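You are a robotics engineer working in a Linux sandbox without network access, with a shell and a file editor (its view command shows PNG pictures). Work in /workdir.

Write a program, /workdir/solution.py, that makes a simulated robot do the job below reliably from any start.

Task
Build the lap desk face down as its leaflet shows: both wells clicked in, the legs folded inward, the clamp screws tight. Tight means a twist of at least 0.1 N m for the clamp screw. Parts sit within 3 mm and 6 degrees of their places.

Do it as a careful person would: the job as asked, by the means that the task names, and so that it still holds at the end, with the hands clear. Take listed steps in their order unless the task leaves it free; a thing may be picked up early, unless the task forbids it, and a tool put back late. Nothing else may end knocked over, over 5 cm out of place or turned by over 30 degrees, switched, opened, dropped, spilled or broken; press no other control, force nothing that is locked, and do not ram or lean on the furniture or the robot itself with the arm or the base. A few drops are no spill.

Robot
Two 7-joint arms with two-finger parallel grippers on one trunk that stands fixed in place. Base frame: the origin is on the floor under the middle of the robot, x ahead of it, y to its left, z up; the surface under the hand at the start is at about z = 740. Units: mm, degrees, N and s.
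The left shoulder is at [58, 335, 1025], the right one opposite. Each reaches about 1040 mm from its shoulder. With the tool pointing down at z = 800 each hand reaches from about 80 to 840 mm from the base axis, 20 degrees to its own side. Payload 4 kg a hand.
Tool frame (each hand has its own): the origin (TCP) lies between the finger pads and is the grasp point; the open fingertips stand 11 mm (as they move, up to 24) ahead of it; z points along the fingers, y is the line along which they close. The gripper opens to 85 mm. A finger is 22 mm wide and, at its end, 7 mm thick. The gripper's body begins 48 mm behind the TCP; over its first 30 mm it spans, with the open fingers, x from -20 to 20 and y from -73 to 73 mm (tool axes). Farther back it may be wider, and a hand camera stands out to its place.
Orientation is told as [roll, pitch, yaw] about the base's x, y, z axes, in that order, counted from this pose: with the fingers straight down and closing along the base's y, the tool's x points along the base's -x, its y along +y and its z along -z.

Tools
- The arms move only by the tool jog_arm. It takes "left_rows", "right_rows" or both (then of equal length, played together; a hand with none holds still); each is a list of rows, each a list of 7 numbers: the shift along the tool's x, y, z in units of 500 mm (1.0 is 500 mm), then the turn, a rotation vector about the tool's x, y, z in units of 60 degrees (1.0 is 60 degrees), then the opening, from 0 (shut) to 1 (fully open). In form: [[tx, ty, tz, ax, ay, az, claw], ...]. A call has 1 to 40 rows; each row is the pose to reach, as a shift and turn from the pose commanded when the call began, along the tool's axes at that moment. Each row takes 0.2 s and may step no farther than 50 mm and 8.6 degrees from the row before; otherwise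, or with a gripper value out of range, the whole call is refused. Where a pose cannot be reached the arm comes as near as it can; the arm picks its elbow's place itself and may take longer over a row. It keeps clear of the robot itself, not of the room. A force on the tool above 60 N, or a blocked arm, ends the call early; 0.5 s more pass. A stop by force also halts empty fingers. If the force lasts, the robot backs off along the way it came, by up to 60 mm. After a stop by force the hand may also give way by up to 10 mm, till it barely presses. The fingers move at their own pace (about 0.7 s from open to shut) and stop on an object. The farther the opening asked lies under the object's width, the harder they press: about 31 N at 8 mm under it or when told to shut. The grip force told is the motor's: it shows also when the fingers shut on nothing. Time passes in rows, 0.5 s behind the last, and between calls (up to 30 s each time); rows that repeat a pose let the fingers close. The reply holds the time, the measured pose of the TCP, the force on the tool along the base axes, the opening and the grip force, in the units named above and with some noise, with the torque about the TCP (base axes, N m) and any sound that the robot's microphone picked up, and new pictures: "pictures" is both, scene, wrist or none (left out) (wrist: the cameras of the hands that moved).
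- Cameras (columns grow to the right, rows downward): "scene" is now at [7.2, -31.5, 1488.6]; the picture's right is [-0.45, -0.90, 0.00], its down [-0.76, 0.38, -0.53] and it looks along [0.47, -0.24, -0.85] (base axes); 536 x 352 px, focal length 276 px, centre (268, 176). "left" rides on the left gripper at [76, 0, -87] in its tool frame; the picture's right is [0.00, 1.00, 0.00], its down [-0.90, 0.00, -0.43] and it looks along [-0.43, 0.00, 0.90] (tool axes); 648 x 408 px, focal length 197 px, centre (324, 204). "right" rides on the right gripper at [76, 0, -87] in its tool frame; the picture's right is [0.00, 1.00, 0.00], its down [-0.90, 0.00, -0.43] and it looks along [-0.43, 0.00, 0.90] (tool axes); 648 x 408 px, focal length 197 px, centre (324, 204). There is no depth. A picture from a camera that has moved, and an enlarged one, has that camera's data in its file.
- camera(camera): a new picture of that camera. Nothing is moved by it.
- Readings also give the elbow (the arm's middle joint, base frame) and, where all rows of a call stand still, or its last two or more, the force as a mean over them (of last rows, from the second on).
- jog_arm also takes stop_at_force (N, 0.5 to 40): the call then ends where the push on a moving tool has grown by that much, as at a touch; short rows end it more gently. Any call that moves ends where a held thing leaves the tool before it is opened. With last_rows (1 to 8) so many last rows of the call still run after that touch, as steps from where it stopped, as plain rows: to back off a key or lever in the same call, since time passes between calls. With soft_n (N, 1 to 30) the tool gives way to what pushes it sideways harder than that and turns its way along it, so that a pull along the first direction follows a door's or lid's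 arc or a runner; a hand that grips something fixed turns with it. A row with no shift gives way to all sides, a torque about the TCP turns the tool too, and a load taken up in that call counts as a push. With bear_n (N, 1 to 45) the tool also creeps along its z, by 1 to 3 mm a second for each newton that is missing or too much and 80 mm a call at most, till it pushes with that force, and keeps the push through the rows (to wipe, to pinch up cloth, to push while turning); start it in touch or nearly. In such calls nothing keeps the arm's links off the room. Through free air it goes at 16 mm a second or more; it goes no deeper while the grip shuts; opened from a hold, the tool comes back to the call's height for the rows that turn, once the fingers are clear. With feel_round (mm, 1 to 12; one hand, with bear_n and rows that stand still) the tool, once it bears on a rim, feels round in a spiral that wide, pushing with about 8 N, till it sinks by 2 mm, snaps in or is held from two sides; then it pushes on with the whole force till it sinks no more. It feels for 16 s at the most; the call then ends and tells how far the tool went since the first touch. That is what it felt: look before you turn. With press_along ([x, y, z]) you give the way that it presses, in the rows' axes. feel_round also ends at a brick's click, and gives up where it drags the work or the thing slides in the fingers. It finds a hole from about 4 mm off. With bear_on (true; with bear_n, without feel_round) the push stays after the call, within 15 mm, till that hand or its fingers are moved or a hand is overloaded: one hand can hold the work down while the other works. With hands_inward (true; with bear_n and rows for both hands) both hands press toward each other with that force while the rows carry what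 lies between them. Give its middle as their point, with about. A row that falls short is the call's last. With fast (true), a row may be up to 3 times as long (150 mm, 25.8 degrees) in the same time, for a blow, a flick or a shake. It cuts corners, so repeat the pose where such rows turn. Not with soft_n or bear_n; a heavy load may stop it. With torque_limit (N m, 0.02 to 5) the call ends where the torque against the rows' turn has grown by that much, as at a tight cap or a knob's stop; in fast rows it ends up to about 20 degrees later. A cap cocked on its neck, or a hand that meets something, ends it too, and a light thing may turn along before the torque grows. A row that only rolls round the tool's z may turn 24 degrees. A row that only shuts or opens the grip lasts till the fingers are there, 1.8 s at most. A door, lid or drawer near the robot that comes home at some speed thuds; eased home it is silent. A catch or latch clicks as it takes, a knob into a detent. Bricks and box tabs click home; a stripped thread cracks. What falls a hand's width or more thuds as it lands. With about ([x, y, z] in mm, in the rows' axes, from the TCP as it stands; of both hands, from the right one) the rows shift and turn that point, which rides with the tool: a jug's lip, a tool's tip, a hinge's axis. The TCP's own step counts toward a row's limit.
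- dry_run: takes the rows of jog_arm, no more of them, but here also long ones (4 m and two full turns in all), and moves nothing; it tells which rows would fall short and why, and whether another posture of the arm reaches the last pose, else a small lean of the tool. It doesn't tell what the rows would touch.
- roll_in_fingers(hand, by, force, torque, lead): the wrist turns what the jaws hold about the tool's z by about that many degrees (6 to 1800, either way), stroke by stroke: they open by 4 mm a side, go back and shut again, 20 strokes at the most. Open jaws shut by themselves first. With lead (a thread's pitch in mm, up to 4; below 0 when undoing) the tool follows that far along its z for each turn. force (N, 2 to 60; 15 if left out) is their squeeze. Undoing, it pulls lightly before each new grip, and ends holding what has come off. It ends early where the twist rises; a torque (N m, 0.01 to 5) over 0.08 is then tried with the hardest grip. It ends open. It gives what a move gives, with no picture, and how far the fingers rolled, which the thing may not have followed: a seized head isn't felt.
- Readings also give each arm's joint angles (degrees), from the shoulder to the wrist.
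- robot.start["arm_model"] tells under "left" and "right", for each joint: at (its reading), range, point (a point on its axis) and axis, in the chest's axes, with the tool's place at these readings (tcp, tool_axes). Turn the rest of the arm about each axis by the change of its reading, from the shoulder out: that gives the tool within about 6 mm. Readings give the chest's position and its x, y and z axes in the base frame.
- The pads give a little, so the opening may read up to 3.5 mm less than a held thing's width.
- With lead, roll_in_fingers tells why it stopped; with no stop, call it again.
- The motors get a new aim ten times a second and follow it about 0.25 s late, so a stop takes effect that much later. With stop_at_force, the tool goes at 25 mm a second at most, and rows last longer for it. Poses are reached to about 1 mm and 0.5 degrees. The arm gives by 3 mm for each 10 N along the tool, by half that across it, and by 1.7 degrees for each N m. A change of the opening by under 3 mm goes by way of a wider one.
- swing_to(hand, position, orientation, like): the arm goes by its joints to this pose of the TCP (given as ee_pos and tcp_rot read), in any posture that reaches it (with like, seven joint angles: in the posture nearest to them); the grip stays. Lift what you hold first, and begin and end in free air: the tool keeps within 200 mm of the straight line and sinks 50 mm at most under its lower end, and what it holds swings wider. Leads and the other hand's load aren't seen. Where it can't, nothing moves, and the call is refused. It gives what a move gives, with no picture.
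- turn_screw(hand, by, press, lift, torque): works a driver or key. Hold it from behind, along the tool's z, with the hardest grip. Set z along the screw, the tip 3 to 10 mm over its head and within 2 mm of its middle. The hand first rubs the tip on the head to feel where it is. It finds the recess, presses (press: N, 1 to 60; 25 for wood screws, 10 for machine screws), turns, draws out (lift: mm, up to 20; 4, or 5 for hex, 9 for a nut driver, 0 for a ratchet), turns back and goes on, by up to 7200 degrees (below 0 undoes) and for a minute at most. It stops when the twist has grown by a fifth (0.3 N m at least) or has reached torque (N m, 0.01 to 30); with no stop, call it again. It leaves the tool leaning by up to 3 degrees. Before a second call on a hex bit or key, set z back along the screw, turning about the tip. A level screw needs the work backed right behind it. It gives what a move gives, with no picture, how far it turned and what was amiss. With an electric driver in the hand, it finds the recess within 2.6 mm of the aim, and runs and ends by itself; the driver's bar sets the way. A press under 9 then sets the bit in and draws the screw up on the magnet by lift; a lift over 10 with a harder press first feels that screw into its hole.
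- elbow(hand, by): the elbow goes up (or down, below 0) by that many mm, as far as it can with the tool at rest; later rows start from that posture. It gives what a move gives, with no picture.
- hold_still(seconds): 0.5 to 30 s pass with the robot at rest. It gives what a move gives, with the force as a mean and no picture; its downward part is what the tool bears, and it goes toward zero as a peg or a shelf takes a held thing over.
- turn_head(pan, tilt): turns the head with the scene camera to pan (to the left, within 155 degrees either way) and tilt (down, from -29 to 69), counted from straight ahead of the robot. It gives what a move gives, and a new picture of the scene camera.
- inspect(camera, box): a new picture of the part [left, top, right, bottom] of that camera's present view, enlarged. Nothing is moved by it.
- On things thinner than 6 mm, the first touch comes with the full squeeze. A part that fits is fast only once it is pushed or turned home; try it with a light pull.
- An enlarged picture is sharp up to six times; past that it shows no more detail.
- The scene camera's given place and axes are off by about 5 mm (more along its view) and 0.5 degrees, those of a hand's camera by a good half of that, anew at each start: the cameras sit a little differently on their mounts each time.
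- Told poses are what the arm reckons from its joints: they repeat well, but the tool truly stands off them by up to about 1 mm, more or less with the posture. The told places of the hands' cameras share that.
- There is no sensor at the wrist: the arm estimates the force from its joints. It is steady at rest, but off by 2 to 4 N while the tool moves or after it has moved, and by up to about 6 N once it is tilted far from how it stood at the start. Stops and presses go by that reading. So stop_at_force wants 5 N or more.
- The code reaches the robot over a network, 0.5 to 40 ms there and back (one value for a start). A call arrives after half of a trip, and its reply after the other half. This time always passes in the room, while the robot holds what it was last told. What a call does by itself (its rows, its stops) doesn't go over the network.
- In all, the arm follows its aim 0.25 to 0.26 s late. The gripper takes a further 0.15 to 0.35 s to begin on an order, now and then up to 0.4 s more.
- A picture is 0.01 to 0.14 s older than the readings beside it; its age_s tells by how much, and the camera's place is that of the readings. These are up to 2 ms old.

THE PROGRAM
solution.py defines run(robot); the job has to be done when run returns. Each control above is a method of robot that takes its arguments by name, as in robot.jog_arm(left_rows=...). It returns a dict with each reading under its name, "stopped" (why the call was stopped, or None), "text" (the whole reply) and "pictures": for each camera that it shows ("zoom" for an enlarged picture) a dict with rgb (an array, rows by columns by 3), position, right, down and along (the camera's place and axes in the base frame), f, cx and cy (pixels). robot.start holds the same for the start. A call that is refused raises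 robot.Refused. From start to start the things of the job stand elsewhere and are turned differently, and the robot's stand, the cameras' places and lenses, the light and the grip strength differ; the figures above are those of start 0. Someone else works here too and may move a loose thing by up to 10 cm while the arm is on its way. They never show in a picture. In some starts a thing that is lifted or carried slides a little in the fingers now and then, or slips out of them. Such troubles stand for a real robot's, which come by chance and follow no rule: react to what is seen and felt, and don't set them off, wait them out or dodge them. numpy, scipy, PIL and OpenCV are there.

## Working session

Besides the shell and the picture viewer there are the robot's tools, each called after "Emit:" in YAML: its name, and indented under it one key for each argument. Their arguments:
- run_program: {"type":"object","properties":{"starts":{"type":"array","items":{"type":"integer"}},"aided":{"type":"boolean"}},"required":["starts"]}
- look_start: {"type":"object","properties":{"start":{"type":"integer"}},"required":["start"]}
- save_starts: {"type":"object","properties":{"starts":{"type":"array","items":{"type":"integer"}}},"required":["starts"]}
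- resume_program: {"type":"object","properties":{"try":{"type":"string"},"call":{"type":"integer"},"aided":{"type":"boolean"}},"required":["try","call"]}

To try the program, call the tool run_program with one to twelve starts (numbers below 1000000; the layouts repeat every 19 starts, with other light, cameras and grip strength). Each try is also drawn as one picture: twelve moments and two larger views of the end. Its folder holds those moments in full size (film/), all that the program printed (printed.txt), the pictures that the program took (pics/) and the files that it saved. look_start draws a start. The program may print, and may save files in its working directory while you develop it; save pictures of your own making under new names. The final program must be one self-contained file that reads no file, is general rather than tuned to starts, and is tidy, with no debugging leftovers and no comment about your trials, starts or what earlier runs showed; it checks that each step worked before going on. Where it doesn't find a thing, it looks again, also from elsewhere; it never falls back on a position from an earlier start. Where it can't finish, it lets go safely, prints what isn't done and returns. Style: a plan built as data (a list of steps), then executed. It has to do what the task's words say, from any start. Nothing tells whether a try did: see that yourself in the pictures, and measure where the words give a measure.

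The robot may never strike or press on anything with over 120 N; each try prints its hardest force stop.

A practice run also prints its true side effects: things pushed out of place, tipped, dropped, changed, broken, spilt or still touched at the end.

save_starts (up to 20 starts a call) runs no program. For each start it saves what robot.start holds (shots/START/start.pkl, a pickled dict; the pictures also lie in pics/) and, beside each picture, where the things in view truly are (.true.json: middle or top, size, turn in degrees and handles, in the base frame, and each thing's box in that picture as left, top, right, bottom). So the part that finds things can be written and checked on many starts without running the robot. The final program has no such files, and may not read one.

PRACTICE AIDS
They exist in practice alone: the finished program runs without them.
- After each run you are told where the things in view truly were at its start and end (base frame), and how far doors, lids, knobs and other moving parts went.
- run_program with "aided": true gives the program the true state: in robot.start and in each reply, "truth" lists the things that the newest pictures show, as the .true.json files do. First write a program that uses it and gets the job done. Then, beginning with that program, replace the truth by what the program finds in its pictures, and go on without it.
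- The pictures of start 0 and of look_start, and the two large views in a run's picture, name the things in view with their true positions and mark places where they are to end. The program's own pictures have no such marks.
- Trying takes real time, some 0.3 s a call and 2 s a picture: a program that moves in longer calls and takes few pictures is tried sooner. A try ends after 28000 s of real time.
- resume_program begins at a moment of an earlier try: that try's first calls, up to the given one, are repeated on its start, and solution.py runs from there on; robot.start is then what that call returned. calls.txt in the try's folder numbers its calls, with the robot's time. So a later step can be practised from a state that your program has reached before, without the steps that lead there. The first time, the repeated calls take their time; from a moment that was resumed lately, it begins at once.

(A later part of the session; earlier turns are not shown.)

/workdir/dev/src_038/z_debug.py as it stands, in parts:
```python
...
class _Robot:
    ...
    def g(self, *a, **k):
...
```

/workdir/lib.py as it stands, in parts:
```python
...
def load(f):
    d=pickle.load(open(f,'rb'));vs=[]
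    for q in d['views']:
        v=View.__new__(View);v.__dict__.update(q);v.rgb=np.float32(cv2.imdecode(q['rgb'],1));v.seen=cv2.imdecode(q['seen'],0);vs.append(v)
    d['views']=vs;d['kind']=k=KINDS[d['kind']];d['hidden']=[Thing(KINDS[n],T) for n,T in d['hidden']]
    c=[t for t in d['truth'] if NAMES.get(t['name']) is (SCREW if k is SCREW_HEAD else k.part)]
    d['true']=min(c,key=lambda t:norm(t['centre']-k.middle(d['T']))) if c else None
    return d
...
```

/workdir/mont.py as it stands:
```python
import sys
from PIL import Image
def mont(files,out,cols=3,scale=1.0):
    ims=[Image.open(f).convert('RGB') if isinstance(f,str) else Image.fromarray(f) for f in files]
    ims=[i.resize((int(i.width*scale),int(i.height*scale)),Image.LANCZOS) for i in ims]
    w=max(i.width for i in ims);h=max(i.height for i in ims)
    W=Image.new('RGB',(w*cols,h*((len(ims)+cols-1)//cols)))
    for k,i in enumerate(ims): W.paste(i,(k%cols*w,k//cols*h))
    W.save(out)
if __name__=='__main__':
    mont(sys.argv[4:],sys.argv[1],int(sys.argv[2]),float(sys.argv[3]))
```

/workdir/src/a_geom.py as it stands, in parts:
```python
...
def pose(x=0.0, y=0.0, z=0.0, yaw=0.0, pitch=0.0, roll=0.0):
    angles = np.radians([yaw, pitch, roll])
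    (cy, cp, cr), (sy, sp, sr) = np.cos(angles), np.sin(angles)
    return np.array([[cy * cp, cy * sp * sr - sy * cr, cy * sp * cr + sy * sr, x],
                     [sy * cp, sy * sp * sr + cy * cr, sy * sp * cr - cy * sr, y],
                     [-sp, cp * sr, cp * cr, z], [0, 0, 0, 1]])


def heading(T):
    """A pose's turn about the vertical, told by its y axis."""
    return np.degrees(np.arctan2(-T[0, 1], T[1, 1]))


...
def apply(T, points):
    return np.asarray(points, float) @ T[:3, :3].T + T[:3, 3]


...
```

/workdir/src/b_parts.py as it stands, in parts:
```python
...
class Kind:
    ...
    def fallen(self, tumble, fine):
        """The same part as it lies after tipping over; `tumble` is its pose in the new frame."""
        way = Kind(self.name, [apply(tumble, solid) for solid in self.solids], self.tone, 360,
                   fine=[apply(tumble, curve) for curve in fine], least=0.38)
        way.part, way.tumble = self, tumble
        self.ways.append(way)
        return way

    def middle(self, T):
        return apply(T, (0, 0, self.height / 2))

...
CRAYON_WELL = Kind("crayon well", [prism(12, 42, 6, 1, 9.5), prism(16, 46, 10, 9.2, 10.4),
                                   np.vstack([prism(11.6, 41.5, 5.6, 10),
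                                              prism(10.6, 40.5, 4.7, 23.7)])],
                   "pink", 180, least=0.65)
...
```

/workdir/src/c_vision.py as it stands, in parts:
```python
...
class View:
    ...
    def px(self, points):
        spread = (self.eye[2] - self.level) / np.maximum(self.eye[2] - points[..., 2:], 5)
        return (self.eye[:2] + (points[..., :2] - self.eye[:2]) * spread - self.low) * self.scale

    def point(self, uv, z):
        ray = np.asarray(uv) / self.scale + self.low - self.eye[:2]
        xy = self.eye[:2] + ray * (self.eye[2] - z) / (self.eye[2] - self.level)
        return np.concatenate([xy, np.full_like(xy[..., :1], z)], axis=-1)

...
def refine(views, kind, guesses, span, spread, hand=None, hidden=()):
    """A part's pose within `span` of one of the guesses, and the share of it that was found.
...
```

View /workdir/v/m.png

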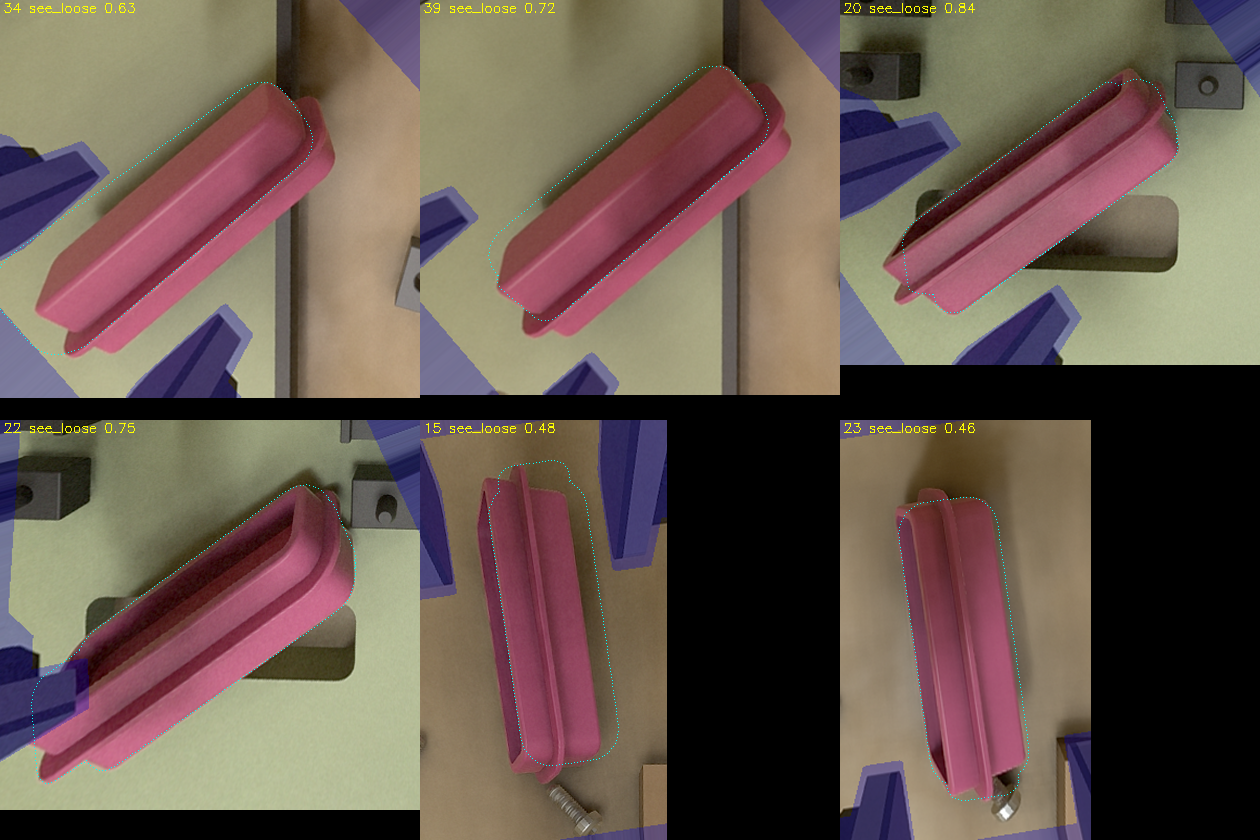

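```bash
cd /workdir && cp -r src dev/src_040; python3 - <<'E'
import glob,re,numpy as np,collections
R={}
for f in glob.glob('runs/0[234]*/log.txt'):
    s=int(f.split('start')[1].split('/')[0])
    for l in open(f):
        m=re.search(r' ([rl]) jog_a .*, 0.0\] .* g(\S+)/(\S+) ',l)
        if m and 9.5<float(m[2])<47: R.setdefault((s,m[1]),[]).append(float(m[3])*(1 if float(m[2])<12 else np.nan))
v=sorted((round(float(np.nanmedian(x)),1),k) for k,x in R.items() if np.isfinite(x).any())
print(len(v),v[:10],v[-3:])
E
python3 st2.py 034 | grep turns
```

```text
86 [(20.8, (49, 'r')), (22.7, (52, 'l')), (22.8, (3, 'r')), (22.8, (17, 'l')), (22.8, (17, 'r')), (22.8, (52, 'r')), (22.8, (59, 'r')), (22.9, (3, 'l')), (23.8, (4, 'r')), (23.8, (5, 'l'))] [(42.9, (63, 'l')), (43.7, (69, 'r')), (44.8, (56, 'r'))]
034_start38 turns 2185@36 2185@36 2186@36 2184@35
034_start39 turns 2181@36 2182@35 2182@36 2180@36
034_start40 turns 2185@42 2183@42 2186@43 2185@43
034_start41 turns 2179@31 2178@31 2179@30 2180@31
034_start42 turns 2175@26 2177@26 2178@26 2179@26
034_start43 turns 2543@32 2180@32 2184@32 2184@32
034_start44 turns 2183@36 2185@36 2184@36 2184@35
034_start45 turns 2179@30 2179@30 2176@30 2195@30
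034_start46 turns 2183@37 2186@37 2186@37 2186@37
034_start47 turns 2182@36 2180@35 2180@36 2180@36
034_start48 turns 2183@36 2182@36 2182@36 2182@36
034_start49 turns 2173@21 2174@21 2173@21 2174@20
```

```bash
cd /workdir && cat > t23.py <<'E'
from lib import *
import re
SEAMS=[np.linspace((x,-35,z),(x,35,z),40) for x,z in ((-12,0.5),(-16,9.2),(-16,10.4),(-10.6,23.7))]
W=[]
for p in (62,110):
    P=apply(pose(pitch=p),CRAYON_WELL.points);t=pose(-(P[:,0].min()+P[:,0].max())/2,0,-P[:,2].min(),pitch=p);print(p,t[:3,3])
    w=CRAYON_WELL.fallen(t,SEAMS);w.p=p;w.outlines=w.outlines+w.fine;w.fine=[];W.append(w);print(w.height)
def job(f):
    d=load(f);v=d['views'][0];tr=d['true'];G=d['guesses'][len(d['guesses'])//2]
    z=752 if tr['centre'][2]>760 else 740
    m=CRAYON_WELL.middle(G);G=pose(*v.point(v.px(m),z+12)[:2],z,yaw=heading(G))
    R=[]
    for w in [CRAYON_WELL]+W:
        for turn in (0,180)[:1+(w in W)]:
            T,s=refine([v],w,[G@pose(yaw=turn+k) for k in (-4,-2,0,2,4)],14,(3,3,.3,4,0,0))
            R.append(f"{getattr(w,'p',0)}/{heading(T):4.0f}:{s:.2f}")
    return f[5:],f'{v.scale:.1f}',*R,'TRUE',tr['tilt']
fs=[]
for r in sys.argv[1:]:
  for d in glob.glob('runs/'+r):
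    seen=set()
    for l in open(d+'/log.txt'):
        m=re.search(r'#(\d+) SEE (\d+) see_loose crayon',l)
        if m and m[1] not in seen and len(seen)<5: seen.add(m[1]);fs.append(f'{d}/see{m[2]}.pkl')
from multiprocessing import Pool
cv2.setNumThreads(1)
with Pool(2) as p:
    for r in p.map(job,fs): print(*r)
E
python3 t23.py 040_start70 040_start73 039_start66 "034_*"
```

```text
62 [-10.58   0.    10.13]
30.61162007385147
110 [-11.37   0.    18.59]
30.48058803713987
040_start70/see029.pkl 2.9 0/ 136:0.99 62/ 136:0.57 62/ -44:0.55 110/ 136:0.40 110/ -44:0.34 TRUE 0
040_start70/see033.pkl 3.0 0/  51:0.43 62/  49:0.35 62/-130:0.62 110/  50:0.52 110/-129:0.31 TRUE 62
040_start70/see038.pkl 2.8 0/  50:0.47 62/  50:0.37 62/-130:0.67 110/  50:0.49 110/-130:0.41 TRUE 62
040_start70/see040.pkl 3.0 0/  50:0.60 62/  50:0.54 62/-129:0.54 110/  50:0.63 110/-130:0.37 TRUE 62
040_start70/see042.pkl 3.2 0/  50:0.48 62/  46:0.26 62/-135:0.37 110/  46:0.23 110/-131:0.40 TRUE 62
040_start73/see015.pkl 2.9 0/  91:0.98 62/  91:0.58 62/ -89:0.54 110/  90:0.46 110/ -89:0.41 TRUE 0
040_start73/see019.pkl 2.9 0/  54:0.51 62/  54:0.55 62/-126:0.38 110/  55:0.62 110/-126:0.42 TRUE 110
040_start73/see021.pkl 3.1 0/  54:0.45 62/  54:0.43 62/-126:0.52 110/  54:0.60 110/-126:0.63 TRUE 110
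040_start73/see029.pkl 2.9 0/  57:0.47 62/  55:0.37 62/-123:0.34 110/  57:0.71 110/-123:0.42 TRUE 110
040_start73/see031.pkl 2.9 0/  57:0.48 62/  57:0.43 62/-123:0.31 110/  57:0.70 110/-122:0.44 TRUE 110
039_start66/see011.pkl 2.9 0/  25:0.82 62/  25:0.59 62/-155:0.49 110/  25:0.46 110/-155:0.43 TRUE 0
039_start66/see015.pkl 2.9 0/ 172:0.48 62/ 172:0.47 62/  -8:0.41 110/ 172:0.55 110/  -8:0.66 TRUE 110
039_start66/see022.pkl 3.0 0/ 170:0.38 62/ 172:0.50 62/  -8:0.44 110/ 172:0.51 110/  -8:0.78 TRUE 110
039_start66/see023.pkl 2.8 0/ 172:0.43 62/ 172:0.48 62/  -8:0.43 110/ 172:0.52 110/  -8:0.68 TRUE 110
039_start66/see024.pkl 2.9 0/ 172:0.47 62/ 172:0.46 62/  -8:0.42 110/ 172:0.53 110/  -8:0.74 TRUE 110
034_start41/see010.pkl 2.9 0/  79:0.96 62/  79:0.55 62/-101:0.59 110/  79:0.33 110/-101:0.35 TRUE 0
034_start39/see010.pkl 2.9 0/ 176:0.99 62/ 176:0.58 62/  -4:0.52 110/ 176:0.40 110/  -4:0.40 TRUE 0
034_start40/see010.pkl 3.0 0/  79:0.96 62/  79:0.56 62/-101:0.53 110/  79:0.40 110/-101:0.38 TRUE 0
034_start40/see011.pkl 2.9 0/  82:0.99 62/  82:0.60 62/ -98:0.61 110/  82:0.40 110/ -98:0.36 TRUE 0
034_start42/see010.pkl 2.9 0/  57:0.97 62/  57:0.56 62/-123:0.64 110/  58:0.45 110/-122:0.36 TRUE 0
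034_start46/see010.pkl 3.0 0/ 101:0.99 62/ 101:0.58 62/ -79:0.57 110/ 100:0.38 110/ -79:0.37 TRUE 0
034_start45/see010.pkl 2.9 0/  91:0.97 62/  91:0.58 62/ -89:0.56 110/  89:0.31 110/ -90:0.35 TRUE 0
034_start43/see010.pkl 2.9 0/  12:0.99 62/  12:0.55 62/-168:0.50 110/  12:0.40 110/-169:0.37 TRUE 0
034_start48/see010.pkl 3.0 0/  77:0.98 62/  77:0.61 62/-103:0.62 110/  77:0.39 110/-103:0.38 TRUE 0
034_start38/see010.pkl 2.9 0/  95:1.00 62/  94:0.63 62/ -85:0.59 110/  93:0.39 110/ -85:0.34 TRUE 0
034_start44/see010.pkl 2.9 0/ 166:0.97 62/ 166:0.51 62/ -14:0.53 110/ 165:0.39 110/ -14:0.36 TRUE 0
034_start49/see010.pkl 3.0 0/  84:1.00 62/  84:0.59 62/ -96:0.61 110/  83:0.36 110/ -96:0.41 TRUE 0
034_start47/see010.pkl 2.9 0/  25:0.86 62/  25:0.55 62/-155:0.49 110/  25:0.42 110/-155:0.42 TRUE 0
```

```bash
cd /workdir && cat mk.sh && ./mk.sh final && python3 lint.py; wc -l solution.py; ls src; diff dev/solution_038.py solution.py | head -400
```

```text
#!/bin/sh
# ./mk.sh -> with debug; ./mk.sh final -> without
cd /workdir; cat src/[a-y]_*.py > solution.py
[ "$1" = final ] || cat src/z_debug.py $1 >> solution.py
python3 -m py_compile solution.py && wc -l solution.py
1475 solution.py
undefined []
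unused ['__init__', '__post_init__', '_']
attrs never read []
long [] lines 1475
[]
1475 solution.py
a_geom.py
b_parts.py
c_vision.py
d_arm.py
e_survey.py
f_plan.py
g_steps.py
h_run.py
z_debug.py
15a16
> from scipy.spatial import Delaunay
19a21
> MAP_SCALE = 1.2     # px to a mm in overviews and maps of the work area
137c139,146
<     def patch(self, margin):
---
>     @cached_property
>     def underside(self):
>         """Points spread over the bottom of each of the part's bodies."""
>         grid = self.patch(0, 1 + self.radius / 50)[:, :2]
>         return np.array([(*xy, solid[:, 2].min()) for solid in self.solids
>                          for xy in grid[Delaunay(solid[:, :2]).find_simplex(grid) >= 0]])
> 
>     def patch(self, margin, step=7):
140c149
<         return np.mgrid[x:u:7, y:v:7, 1:2].reshape(3, -1).T
---
>         return np.mgrid[x:u:step, y:v:step, 1:2].reshape(3, -1).T
184a194
> BEARINGS = [bearing(*corner) for corner in CORNERS]
186,187c196
< BOARD = Kind("board", [prism(166.2, 106.3, 18, 12)], "green", 360,
<              marks=[BOARD_HOLES] + [bearing(*corner) for corner in CORNERS])
---
> BOARD = Kind("board", [prism(166.2, 106.3, 18, 12)], "green", 360, marks=[BOARD_HOLES] + BEARINGS)
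203d211
< PARTS = LEG, CRAYON_WELL, PEN_WELL, CLAMP, SCREW
441a450,468
> def refine_propped(view, kind, T, span, hidden):
>     """The same for a part that lies on something, so that its height and tilt are unsure."""
>     def place(x):
>         there = view.point(view.px(middle), middle[2] + x[0])
>         return pose(*there, heading(T) + x[1], *x[2:]) @ pose(z=-kind.height / 2)
> 
>     def misfit(x):
>         return -slide(view, kind.outlines, place(x), span, mask, None)[0]
> 
>     middle, mask = kind.middle(T), unhidden(view, hidden)
>     if kind.tone != "busy":     # the glints on bare metal would mislead so wide a search
>         bounds = np.outer((12, 12, 32, 32), (-1, 1))
>         T = place(optimize.differential_evolution(misfit, bounds, maxiter=25, popsize=8, seed=0,
>                                                   polish=False).x)
>     play = min(5, 120 / kind.radius)
>     spread = 3, 3, 2, 4 * bool(kind.period), play, play
>     return refine([view], kind, [T], span, spread, hidden=hidden)
> 
> 
645a673,677
> FLAT = np.eye(4)
> LEANS = [pose(z=18)] + [pose(z=14, yaw=yaw, pitch=9) @ pose(yaw=-yaw)      # of a leg on the board
>                         for yaw in range(0, 360, 45)]
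> 
> 
657c689
<     return View(pictures, camera, *WORK_AREA, TABLE + 5, 1.2)
---
>     return View(pictures, camera, *WORK_AREA, TABLE + 5, MAP_SCALE)
660,661c692,720
< def scan(view, kind, count):
<     """Rough poses at which a part on the table matches its tone best."""
---
> def on_map(points):
>     return (points[..., :2] - WORK_AREA[0]) * MAP_SCALE
> 
> 
> def relief(board, things):
>     """A map of how high the board and these things stand over the table."""
>     bodies = [apply(board, solid) for solid in sum(BOARD.outlines, [BOARD_RIM])]
>     bodies += [apply(thing.T, solid) for thing in things for solid in thing.kind.solids]
>     height = np.zeros((np.ptp(WORK_AREA, axis=0)[::-1] * MAP_SCALE).astype(int), np.float32)
>     for body in sorted(bodies, key=lambda body: body[:, 2].max()):
>         fill(height, on_map(body), body[:, 2].max() - TABLE)
>     return height
> 
> 
> def resting(height, kind, T):
>     """The pose in which a part comes to rest on a relief, straight under or over pose T."""
>     level = pose(*kind.middle(T)[:2], TABLE, yaw=heading(T))
>     x, y, z = kind.underside.T
>     lift = ndimage.map_coordinates(height.T, on_map(apply(level, kind.underside)).T, order=0) - z
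>     if lift.max() < 1:
>         return level
>     *slopes, rise = optimize.linprog((0, 0, 1), -np.c_[x, y, np.ones_like(z)], -lift,
>                                      bounds=[(-0.5, 0.5), (-0.5, 0.5), (0, None)]).x
>     pitch, roll = np.degrees(np.arctan(slopes))
>     return level @ pose(z=rise, pitch=-pitch, roll=roll)
> 
> 
> def scan(view, kind, count, lean=FLAT):
>     """Rough poses on the table at which a part is seen to match its tone best."""
670c729,730
<         T, body = pose(*middle[:2], TABLE, yaw=yaw), np.zeros((2 * half + 1,) * 2, np.uint8)
---
>         T = pose(*middle[:2], TABLE) @ lean @ pose(yaw=yaw)
>         body = np.zeros((2 * half + 1,) * 2, np.uint8)
672c732
<             fill(body, (view.px(apply(T, solid)) - view.px(middle)) * shrink + half)
---
>             fill(body, (view.px(apply(T, solid)) - view.px(kind.middle(T))) * shrink + half)
694c754,755
<     T, score = refine([view], kind, [T @ pose(yaw=turn) for turn in turns], 5,
---
>     span = 5 + kind.radius * norm(T[2, :2]) / 2
>     T, score = refine([view], kind, [T @ pose(yaw=turn) for turn in turns], span,
700c761,762
<     weights = np.minimum(stencil(body, kind, view.scale), view.seen)
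---
>     weights = stencil(body, kind, view.scale)
>     weights = weights * view.seen if kind is LEG else np.minimum(weights, view.seen)
739c801
<         self.scale, self.board, self.doubted = views[0].scale, board, doubted
---
>         self.relief, self.fitted, self.doubted = relief(board, fitted), fitted, doubted
751c813
<             for solids in BOARD.marks:
---
>             for solids in BEARINGS:
756,757c818,825
<         for kind in PARTS:
<             self.find(views, kind, kind.count - sum(thing.kind.part is kind for thing in fitted))
---
>         self.find(views, LEG)
>         self.find(views, LEG, LEANS)
>         self.find(views, CRAYON_WELL)
>         self.find(views, PEN_WELL)
>         for view in views:
>             view.hide(BOARD_HOLES, board, 3)    # their edges would pass for small parts
>         self.find(views, CLAMP)
>         self.find(views, SCREW)
768c836
<         spot = tuple((T[:2, 3] - WORK_AREA[0]) * self.scale)
---
>         spot = tuple(on_map(T[:3, 3]))
772c840,841
<         return 0.3 ** foreign * 0.6 ** doubts * 0.75 ** (kind is not kind.part)
---
>         high = T[2, 3] > TABLE + 25
>         return 0.3 ** foreign * 0.6 ** doubts * 0.75 ** ((kind is not kind.part) + high)
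774,775c843,855
<     def find(self, views, kind, count):
<         """Adds the likeliest `count` parts of a kind to the loose ones."""
---
>     def rests(self, view, kind, T):
>         """The poses in which a part may rest that is seen where it would be at T."""
>         uv, found = view.px(kind.middle(T)), []
>         for rise in range(0, 36, 4):
>             x, y, _ = view.point(uv, TABLE + rise + kind.height / 2)
>             rest = resting(self.relief, kind, pose(x, y, yaw=heading(T)))
>             if abs(rest[2, 3] - TABLE - rise) < 3:
>                 found.append(rest)
>         return found or [T]
> 
>     def find(self, views, kind, leans=(FLAT,)):
>         """Adds the likeliest parts of a kind to the loose ones, as many as are missing."""
>         count = kind.count - sum(thing.kind.part is kind for thing in self.fitted + self.loose)
779,784c859,862
<         for view, way in itertools.product(views, kind.ways):
<             for T in scan(view, way, 3 * count + (24 if kind is SCREW else 1)):
<                 middle = way.middle(T)
<                 if (abs(apply(inv(self.board), middle)) < BOARD_RIM.max(axis=0))[:2].all():
<                     T = shifted(T, *view.point(view.px(middle), middle[2] + 12) - middle)
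<                 sureness, T = examine(view, way, T)
---
>         for view, way, lean in itertools.product(views, kind.ways, leans):
>             for T in scan(view, way, 3 * count + (24 if kind is SCREW else 1), lean):
>                 sureness, T = max((examine(view, way, rest) for rest in self.rests(view, way, T)),
>                                   key=first)
846,854c924,926
<         self.survey, self.scale = survey, survey.scale
<         bodies = [apply(board, solid) for solids in BOARD.outlines for solid in solids]
<         bodies += [apply(board, BOARD_RIM)]
<         bodies += [apply(thing.T, solid) for thing in things for solid in thing.kind.solids]
<         height = np.zeros_like(survey.ground)
<         for body in sorted(bodies, key=lambda body: body[:, 2].max()):
<             fill(height, (body[:, :2] - WORK_AREA[0]) * self.scale, body[:, 2].max() - TABLE)
<         height = TABLE + np.maximum(height, survey.ground)
<         self.maps = [cv2.dilate(height, disc(margin * self.scale)) for margin, _ in self.MARGINS]
---
>         self.survey, self.relief = survey, relief(board, things)
>         height = TABLE + np.maximum(self.relief, survey.ground)
>         self.maps = [cv2.dilate(height, disc(margin * MAP_SCALE)) for margin, _ in self.MARGINS]
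863c935
<         u, v = ((points[:, :2] - WORK_AREA[0]) * self.scale).astype(int).clip(0, limit).T
---
>         u, v = on_map(points).astype(int).clip(0, limit).T
900,902c972,975
< CLAMP_TOP = 30.6
< THREAD = 6.2
< DETOUR = 29         # the cost of setting a part down and taking it anew
---
> CLAMP_TOP = 30.6        # over the table
> THREAD = 6.2            # how far a screw goes in by turning
> DETOUR = 29             # the cost of setting a part down and taking it anew
> CAUTIOUS = -490, 660    # how far right and ahead the hands may go before the room is surveyed
933c1006
<         wall, back = (self.survey.wall, self.survey.back) if self.survey else (-490, 660)
---
>         wall, back = (self.survey.wall, self.survey.back) if self.survey else CAUTIOUS
1069a1143,1145
>         propped = resting(self.terrain(without=thing).relief, way, T)
>         if propped[2, 3] > TABLE + 2:
>             T, score = clearer((T, score), refine_propped(view, way, propped, 14, twins))
1129,1130c1205,1206
<                 in_the_seat = apart(thing.T, self.board @ seat.T)[0] < seat.kind.radius + 10
<                 cost += 200 * (max(0, 0.4 - thing.sureness) - in_the_seat) - thing.T[1, 3] / 40
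---
>                 in_the_way = thing.T[2, 3] > TABLE + 2
>                 cost += 200 * (max(0, 0.4 - thing.sureness) - in_the_way) - thing.T[1, 3] / 40
```

```bash
cd /workdir && sed -n 1,480p solution.py
```

```text
"""Builds the lap desk face down: wells, legs, clamps, screws.

The head camera finds the parts. The hand cameras, calibrated on the board, measure each
part before it is gripped, again in the fingers, and once more in its place.
Units are mm, degrees and N. A pose is a 4 x 4 matrix.
"""
import itertools
from contextlib import suppress
from dataclasses import dataclass, field
from functools import cache, cached_property, partial
from operator import itemgetter

import cv2
import numpy as np
from scipy import ndimage, optimize
from scipy.spatial import Delaunay
from scipy.spatial.transform import Rotation

TABLE = 740.0
WORK_AREA = np.array([[190.0, -570.0], [880.0, 430.0]])
MAP_SCALE = 1.2     # px to a mm in overviews and maps of the work area


class Trouble(Exception):
    """A step did not go as planned."""


# ------------------------------------------------------------------------------- geometry

def pose(x=0.0, y=0.0, z=0.0, yaw=0.0, pitch=0.0, roll=0.0):
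    angles = np.radians([yaw, pitch, roll])
    (cy, cp, cr), (sy, sp, sr) = np.cos(angles), np.sin(angles)
    return np.array([[cy * cp, cy * sp * sr - sy * cr, cy * sp * cr + sy * sr, x],
                     [sy * cp, sy * sp * sr + cy * cr, sy * sp * cr - cy * sr, y],
                     [-sp, cp * sr, cp * cr, z], [0, 0, 0, 1]])


def heading(T):
    """A pose's turn about the vertical, told by its y axis."""
    return np.degrees(np.arctan2(-T[0, 1], T[1, 1]))


def shifted(T, x=0.0, y=0.0, z=0.0):
    T = T.copy()
    T[:3, 3] += x, y, z
    return T


def about(pivot, change, T):
    """Pose T after a change that is given in the pivot's frame."""
    return pivot @ change @ inv(pivot) @ T


def apply(T, points):
    return np.asarray(points, float) @ T[:3, :3].T + T[:3, 3]


def wrap(angle, period=360.0):
    return (angle + period / 2) % period - period / 2


def turn_between(A, B):
    """The rotation vector from pose A to pose B, in A's axes."""
    return Rotation.from_matrix(A[:3, :3].T @ B[:3, :3]).as_rotvec(degrees=True)


def apart(A, B):
    """The distance and the angle between two poses."""
    return norm(A[:3, 3] - B[:3, 3]), norm(turn_between(A, B))


def between(A, B, share):
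    """The pose that lies a share of the way from A to B."""
    T = pose(*apply(inv(A), B[:3, 3]) * share)
    T[:3, :3] = Rotation.from_rotvec(turn_between(A, B) * share, degrees=True).as_matrix()
    return A @ T


def prism(a, b, r, *levels, x=0.0, y=0.0):
    """A rectangle of half sides a, b and corner radius r round (x, y), at each level."""
    arc = np.linspace(0, np.pi / 2, 1 if r == 0 else int(3 + 2 * r ** 0.5))
    return np.array([(x + sx * (a - r) + r * np.cos(t), y + sy * (b - r) + r * np.sin(t), z)
                     for k, (sx, sy) in enumerate([(1, 1), (-1, 1), (-1, -1), (1, -1)])
                     for t in arc + k * np.pi / 2 for z in levels])


def lathe(*rings, x=0.0, y=0.0):
    """An upright round body, given as (radius, level) pairs."""
    return np.vstack([prism(r, r, r, z, x=x, y=y) for r, z in rings])


def rod(start, end, r, z):
    """A level round bar."""
    dx, dy = np.subtract(end, start)
    along = pose(*start, z, yaw=np.degrees(np.arctan2(dy, dx)), pitch=90)
    return apply(along, lathe((r, 0), (r, np.hypot(dx, dy))))


def disc(radius):
    return cv2.getStructuringElement(cv2.MORPH_ELLIPSE, (2 * int(radius) + 1,) * 2)


norm, inv, first = np.linalg.norm, np.linalg.inv, itemgetter(0)
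DOWN = pose(pitch=180)


# ---------------------------------------------------------------------------------- parts

@dataclass(eq=False)
class Kind:
    """A sort of part. Its frame has the origin under its middle, as it stands in the desk."""
    name: str
    solids: list                                # convex bodies that make up its outline
    tone: str                                   # how it stands out from the table
    period: int                                 # it looks the same after this turn (0: any)
    count: int = 1
    marks: list = field(default_factory=list)   # bodies or curves that are seen within it
    fine: list = field(default_factory=list)    # curves that are seen only from close by
    least: float = 0.45                         # the share of it that a close look has to find

    def __post_init__(self):
        self.points = np.vstack(self.solids)
        self.height = self.points[:, 2].max()
        self.radius = norm(self.points[:, :2], axis=1).max()
        self.outlines = [self.solids] + self.marks
        self.part, self.tumble, self.ways = self, np.eye(4), [self]

    def fallen(self, tumble, fine):
        """The same part as it lies after tipping over; `tumble` is its pose in the new frame."""
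        way = Kind(self.name, [apply(tumble, solid) for solid in self.solids], self.tone, 360,
                   fine=[apply(tumble, curve) for curve in fine], least=0.38)
        way.part, way.tumble = self, tumble
        self.ways.append(way)
        return way

    def middle(self, T):
        return apply(T, (0, 0, self.height / 2))

    @cached_property
    def underside(self):
        """Points spread over the bottom of each of the part's bodies."""
        grid = self.patch(0, 1 + self.radius / 50)[:, :2]
        return np.array([(*xy, solid[:, 2].min()) for solid in self.solids
                         for xy in grid[Delaunay(solid[:, :2]).find_simplex(grid) >= 0]])

    def patch(self, margin, step=7):
        """Points just over the ground that the part covers, and a margin round it."""
        (x, y, _), (u, v, _) = self.points.min(axis=0) - margin, self.points.max(axis=0) + margin
        return np.mgrid[x:u:step, y:v:step, 1:2].reshape(3, -1).T

    def alike(self, T):
        """All poses in which the part looks as it does at T."""
        return [T @ pose(yaw=yaw) for yaw in range(0, 360, self.period or 15)]


@dataclass(eq=False)
class Thing:
    kind: Kind
    T: np.ndarray
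    sureness: float = 1.0


def bearing(end, side):
    """The pair of blocks, with peg and cheeks, that takes a leg's hinge bar."""
    y = 52 * side
    return [prism(7.13, 10.43, 0, 12, 21.9, x=127.3 * end, y=y),
            lathe((3, 21.9), (3, 29.5), x=127.4 * end, y=y),
            prism(7.7, 13.47, 0, 12, 21.9, x=153.4 * end, y=y),
            *(prism(7.7, 1.43, 0, 12, 25.15, x=153.4 * end, y=y + d) for d in (-12.04, 12.04))]


def leg_bars():
    bend = np.radians([0, 30, 60, 90])
    path = [(sx * 52 + 8 * np.cos(t), sy * 74 + 8 * np.sin(t))
            for k, (sx, sy) in enumerate([(1, 1), (-1, 1), (-1, -1), (1, -1)])
            for t in bend + k * np.pi / 2]
    return [rod(a, b, 5, 5) for a, b in zip(path, path[1:] + path[:1])]


def ridge(radius, level, spread, count):
    """The stretch of a ring round a screw that is on top when the screw lies."""
    return np.array([(-radius * np.cos(t), radius * np.sin(t), level)
                     for t in np.linspace(-spread, spread, count)])


CORNERS = list(itertools.product((1, -1), repeat=2))
RUBBER_FEET = [rod((60, 38 * side), (60, 66 * side), 5.4, 5) for side in (1, -1)]
FOOT_ENDS = [np.array([(60 + 5.3 * np.sin(t), y, 5 + 5.3 * np.cos(t))
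                       for t in np.linspace(-1, 1, 40)]) for y in (-66, -38, 38, 66)]
SCREW_RIDGES = [ridge(2.8, z + 0.5, 0.7, 6) for z in range(1, 15)]
SCREW_RIDGES += [ridge(5.35, z, 1.2, 20) for z in (16.1, 19.3)]
BOARD_RIM = prism(170, 110, 20, 0, 12)
BOARD_HOLES = [lathe((24.35, 12), x=77.4), prism(12.3, 42.2, 6.3, 12, x=-78)]
BEARINGS = [bearing(*corner) for corner in CORNERS]

BOARD = Kind("board", [prism(166.2, 106.3, 18, 12)], "green", 360, marks=[BOARD_HOLES] + BEARINGS)
PEN_WELL = Kind("pen well", [lathe((21.8, 0), (23.1, 1.5), (23.1, 9)),
                             lathe((28, 8.8), (28, 10.8)),
                             lathe((23, 10), (23, 25), (21.5, 26.5))], "grey", 0, least=0.65)
CRAYON_WELL = Kind("crayon well", [prism(12, 42, 6, 1, 9.5), prism(16, 46, 10, 9.2, 10.4),
                                   np.vstack([prism(11.6, 41.5, 5.6, 10),
                                              prism(10.6, 40.5, 4.7, 23.7)])],
                   "pink", 180, least=0.65)
LEG = Kind("leg", leg_bars(), "busy", 360, 2, FOOT_ENDS)
CLAMP = Kind("clamp", [prism(19.9, 9.88, 0, 0, 8.6)], "grey", 180, 4,
             [[lathe((3.52, 8.6), x=x) for x in (-12.55, 12.55)]])
SCREW = Kind("screw", [lathe((2.1, 0), (2.9, 0.8), (2.9, 16.1)),
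                       lathe((5.35, 16.1), (5.35, 19.3), (4.35, 20.65))], "busy", 0, 4,
             [[lathe((4.35, 20.65))], [lathe((2.87, 20.65))]])
LYING_SCREW = SCREW.fallen(pose(-10, 0, 2.6, pitch=80.5), SCREW_RIDGES)
SCREW_HEAD = Kind("screw head", SCREW.solids[1:], "busy", 0, 4, SCREW.marks)


# --------------------------------------------------------------------------------- vision

def camera_pose(picture):
    T = pose(*picture["position"])
    axes = np.transpose([picture["right"], picture["down"], picture["along"]])
    T[:3, :3] = Rotation.from_matrix(axes).as_matrix()
    return T


def projection(lens, camera):
    f, u, v = lens["f"], lens["cx"] - 0.5, lens["cy"] - 0.5
    return [[f, 0, u], [0, f, v], [0, 0, 1]] @ inv(camera)[:3]


def project(lens, camera, points):
    q = apply(projection(lens, camera), points)
    return q[:, :2] / np.maximum(q[:, 2:], 1)


class View:
    """Pictures redrawn as seen straight down from their camera's place, `scale` px to a mm."""

    def __init__(self, pictures, camera, low, high, level, scale):
        self.camera, self.eye = camera, camera[:3, 3]
        self.low, self.level, self.scale = np.asarray(low, float), level, scale
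        columns, rows = ((high - self.low) * scale).astype(int)
        to_table = np.array([[1 / scale, 0, low[0]], [0, 1 / scale, low[1]], [0, 0, level],
                             [0, 0, 1]])
        self.rgb = np.zeros((rows, columns, 3), np.float32)
        weight = np.zeros((rows, columns), np.float32)
        for picture in pictures:
            warp = partial(cv2.warpPerspective, M=projection(picture, camera) @ to_table,
                           dsize=(columns, rows), flags=cv2.INTER_CUBIC | cv2.WARP_INVERSE_MAP,
                           borderMode=cv2.BORDER_REPLICATE)
            ramps = [np.minimum(np.arange(n), np.arange(n)[::-1]) for n in picture["rgb"].shape[:2]]
            inset = warp(np.float32(np.minimum.outer(*ramps))).clip(1e-3, 30)
            self.rgb += inset[..., None] * warp(np.float32(picture["rgb"])).clip(0, 255)
            weight += inset
        self.rgb /= weight[..., None]
        self.seen = np.uint8(weight > 2)

    def px(self, points):
        spread = (self.eye[2] - self.level) / np.maximum(self.eye[2] - points[..., 2:], 5)
        return (self.eye[:2] + (points[..., :2] - self.eye[:2]) * spread - self.low) * self.scale

    def point(self, uv, z):
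        ray = np.asarray(uv) / self.scale + self.low - self.eye[:2]
        xy = self.eye[:2] + ray * (self.eye[2] - z) / (self.eye[2] - self.level)
        return np.concatenate([xy, np.full_like(xy[..., :1], z)], axis=-1)

    def across(self, points, others):
        """How far points lie from their counterparts at the most, across the line of sight."""
        rays = points - self.eye
        return (norm(np.cross(rays, others - points), axis=1) / norm(rays, axis=1)).max()

    def cover(self, solids, T, margin=0.0):
        """The pixels that solids at pose T take up."""
        mask = np.zeros_like(self.seen)
        for solid in solids:
            fill(mask, self.px(apply(T, solid)))
        return cv2.dilate(mask, disc(margin * self.scale)) > 0

    def hide(self, solids, T, margin):
        self.seen[self.cover(solids, T, margin)] = 0

    @cached_property
    def tones(self):
        """From 0 to 1, how far each pixel has a certain look, with the table as the norm."""
        seen = self.seen > 0
        red, green, blue = np.moveaxis(np.log(cv2.GaussianBlur(self.rgb, (0, 0), 1) + 8), 2, 0)
        warm, cool = (c - green - np.median((c - green)[seen]) for c in (red, blue))
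        shade = np.percentile(red[seen], 60) - red
        slope = norm(np.gradient(red + green + blue), axis=0) * self.scale / 3
        plain = np.minimum((cool - 0.15) / 0.1, (-warm - 0.03) / 0.05)
        tones = dict(dark=(shade - 0.5) / 0.4,
                     grey=np.minimum(np.maximum(plain, (shade - 0.9) / 0.2), (shade - 0.15) / 0.1),
                     white=np.minimum(plain, (0.25 - shade) / 0.1),
                     pink=(warm - 0.3) / 0.2,
                     green=np.minimum((-warm - 0.12) / 0.08, (0.26 - cool) / 0.1) * (shade < 0.35),
                     wood=(0.2 - np.hypot(warm, cool)) / 0.1,
                     busy=(slope - 1.5 * np.median(slope[seen]) - 0.005) / 0.03)
        return {name: np.float32(tone.clip(0, 1)) for name, tone in tones.items()}

    @cached_property
    def edges(self):
        """Each pixel's edge as a complex number: its strength, and twice its direction."""
        doubled = np.zeros(self.seen.shape, np.complex64)
        for colour in cv2.split(self.rgb):
            down, right = np.gradient(np.log(cv2.GaussianBlur(colour, (0, 0), 1) + 20))
            doubled += (right + 1j * down) ** 2 / 3
        return doubled / (abs(doubled) + 1e-4) ** 0.8


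def fill(mask, uv, value=1):
    hull = cv2.convexHull(np.float32(uv.clip(-2e4, 2e4)))
    cv2.fillConvexPoly(mask, np.int32(hull * 16), float(value), shift=4)


def silhouette(view, solids, T):
    """The points on a curve, or on the joint outline of solids, and their normals in the view."""
    if isinstance(solids, np.ndarray):
        tangent = np.gradient(view.px(apply(T, solids)), axis=0)
        return solids, tangent[:, ::-1] * [1, -1] / norm(tangent, axis=1, keepdims=True)
    hulls = []
    for solid in solids:
        uv = view.px(apply(T, solid))
        order = cv2.convexHull(np.float32(uv), returnPoints=False)[:, 0]
        side = np.roll(uv[order], -1, axis=0) - uv[order]
        length = norm(side, axis=1)
        order, side, length = (a[length > 1e-2] for a in (order, side, length))
        hulls.append((solid[order], uv[order], side[:, ::-1] * [1, -1] / length[:, None], length))
    points, normals = [], []
    for corners, uv, normal, length in hulls:
        run = np.r_[0, np.cumsum(length)]
        at = np.interp(np.arange(1, run[-1], 3), run, np.arange(len(run)))
        k = at.astype(int)
        spots = corners[k] + (np.roll(corners, -1, axis=0) - corners)[k] * (at - k)[:, None]
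        outside = view.px(apply(T, spots)) + normal[k]
        free = np.ones(len(k), bool)
        for _, other, out, _ in hulls:
            if other is not uv:
                free &= (outside @ out.T - (other * out).sum(axis=1)).max(axis=1) > 0
        points.append(spots[free])
        normals.append(normal[k][free])
    return np.vstack(points), np.vstack(normals)


def sample(image, uv):
    return cv2.remap(image, np.float32(uv), None, cv2.INTER_LINEAR)


def visible_outline(view, outlines, T, open_to_view):
    """The outlines' points that can be seen, with their normals and pixels."""
    points, normals = map(np.vstack, zip(*(silhouette(view, s, T) for s in outlines)))
    uv = view.px(apply(T, points))
    beside = uv[:, None] + normals[:, None] * np.array([[-2], [2]])
    shown = sample(open_to_view, beside).min(axis=1) > 0
    return points[shown], normals[shown], uv[shown]


def slide(view, outlines, T, span, open_to_view, rail):
    """Shifts the outlines by up to `span` to where they meet most edges: (merit, pose).

    With a rail, they are shifted only along its x axis.
    """
    points, normals, uv = visible_outline(view, outlines, T, open_to_view)
    if not len(points):
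        return 0.0, T
    far, uv = int(span * view.scale), np.round(uv).astype(int)
    (u, v), (width, height) = uv.min(axis=0), np.ptp(uv, axis=0) + 1
    wanted = np.zeros((height, width), np.complex64)
    wanted[uv[:, 1] - v, uv[:, 0] - u] = (normals @ [1, 1j]) ** 2
    window = np.ix_(np.arange(v - far, v + height + far).clip(0, len(view.seen) - 1),
                    np.arange(u - far, u + width + far).clip(0, len(view.seen.T) - 1))
    edges = view.edges[window] * open_to_view[window]
    merit = cv2.matchTemplate(*(np.dstack([z.real, z.imag]) for z in (edges, wanted)), cv2.TM_CCORR)
    if rail is not None:
        aside = (np.dstack(np.indices(merit.shape)[::-1]) - far) @ rail[:2, 1]
        merit[abs(aside) > 1.2 * view.scale] = 0
    _, best, _, at = cv2.minMaxLoc(merit)
    middle = apply(T, points.mean(axis=0))
    there = view.point(view.px(middle) + at - far, middle[2])
    return best / len(points), shifted(T, *(there - middle))


def find_edges(view, outlines, T, reach, open_to_view):
    """For each visible outline point: the point, its normal, the nearby edge and its clarity."""
    points, normals, uv = visible_outline(view, outlines, T, open_to_view)
    if not len(points):
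        return points, normals, uv, np.zeros(0)
    steps = np.arange(-reach - 3, reach + 3.1, 0.5)
    line = uv[:, None] + normals[:, None] * steps[:, None]
    along = (normals[:, ::-1] * [1, -1])[:, None]
    profile = sum(sample(view.rgb, line + k * along) for k in (-1.5, -0.5, 0.5, 1.5)) / 4
    slope = 2 * norm(ndimage.gaussian_filter1d(profile, 1.6, axis=1, order=1), axis=2)
    peak = (slope >= np.roll(slope, 1, 1)) & (slope >= np.roll(slope, -1, 1))
    peak &= (abs(steps) <= reach) & (sample(open_to_view, line) > 0)
    merit = peak * np.sqrt(slope) * np.exp(-(steps / reach) ** 2)
    row, k = np.arange(len(uv)), merit.argmax(axis=1)
    a, b, c = (slope[row, k + d] for d in (-1, 0, 1))
    offset = steps[k] + 0.25 * (a - c) / np.minimum(a - 2 * b + c, -1e-6) * peak[row, k]
    clarity = ((b - 2) / (2 + 0.06 * profile[row, k].mean(axis=1))).clip(0, 1) * peak[row, k]
    return points, normals, uv + normals * offset[:, None], clarity


def unhidden(view, hidden):
    mask = np.pad(view.seen[1:-1, 1:-1], 1)
    for thing in hidden:
        mask[view.cover(thing.kind.solids, thing.T, 1.2)] = 0
    return mask


def fit(views, masks, outlines, place, spread, reaches=(7, 5, 4, 3, 2.5, 2)):
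    """Lays the outlines at place(x, view) onto the views' edges.

    `spread` is how far each number of x is expected to be from 0. Gives x and the share of
    the outline that was found.
    """
    spread = np.asarray(spread, float)
    free = np.flatnonzero(spread)
    x = np.zeros(len(spread))

    def misses(x):
        return np.concatenate([((v.px(apply(place(x, v), points)) - uv) * normals).sum(axis=1)
                               for v, (points, normals, uv, _) in zip(views, edges)])

    for reach in reaches:
        edges = [find_edges(v, outlines, place(x, v), reach, m) for v, m in zip(views, masks)]
        clarity = np.concatenate([e[3] for e in edges])
        if clarity.sum() < 6:
            return x, 0.0
        miss = misses(x)
        J = np.transpose([(misses(x + 0.01 * np.eye(len(x))[i]) - miss) / 0.01 for i in free])
        step = np.zeros(len(free))
        for _ in range(6):
            weight = clarity / (reach ** 2 + 9 * (miss + J @ step) ** 2)
            step = -np.linalg.solve((J.T * weight) @ J + np.diag(spread[free] ** -2),
                                    (J.T * weight) @ miss + x[free] / spread[free] ** 2)
        x[free] += step
    return x, float(np.mean(clarity * (abs(misses(x)) < 1.2)))


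def refine(views, kind, guesses, span, spread, hand=None, hidden=()):
    """A part's pose within `span` of one of the guesses, and the share of it that was found.

    `spread` holds x, y, z, yaw, pitch, roll in the base's axes, or those of a hand that holds it.
    """
    masks = [unhidden(view, hidden) for view in views]
    outlines = kind.outlines + (kind.fine if views[0].scale > 3 and hand is None else [])
    _, T = max((slide(views[0], outlines, T, span, masks[0], hand) for T in guesses), key=first)
    pivot = np.eye(4) if hand is None else hand.copy()
    pivot[:3, 3] = kind.middle(T)
    x, score = fit(views, masks, outlines, lambda x, _: about(pivot, pose(*x), T), spread)
    return about(pivot, pose(*x), T), score


def refine_propped(view, kind, T, span, hidden):
    """The same for a part that lies on something, so that its height and tilt are unsure."""
    def place(x):
        there = view.point(view.px(middle), middle[2] + x[0])
        return pose(*there, heading(T) + x[1], *x[2:]) @ pose(z=-kind.height / 2)

    def misfit(x):
        return -slide(view, kind.outlines, place(x), span, mask, None)[0]

    middle, mask = kind.middle(T), unhidden(view, hidden)
    if kind.tone != "busy":     # the glints on bare metal would mislead so wide a search
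        bounds = np.outer((12, 12, 32, 32), (-1, 1))
        T = place(optimize.differential_evolution(misfit, bounds, maxiter=25, popsize=8, seed=0,
                                                  polish=False).x)
    play = min(5, 120 / kind.radius)
    spread = 3, 3, 2, 4 * bool(kind.period), play, play
    return refine([view], kind, [T], span, spread, hidden=hidden)


def clearer(expected, rival):
    """Of two fits the expected one, unless its rival is clearly better."""
    return rival if rival[1] > expected[1] + 0.1 else expected


def calibrate(views, board, board_spread, hidden):
    """The board's pose, the camera's offset from its told place, and the share found."""
    def place(x, view):
        return view.camera @ inv(view.camera @ pose(*x[:6])) @ board @ pose(*x[6:])

    def misses(x):
        return np.r_[np.ravel([apply(place(x, view) - T, BOARD.points[::6])
```

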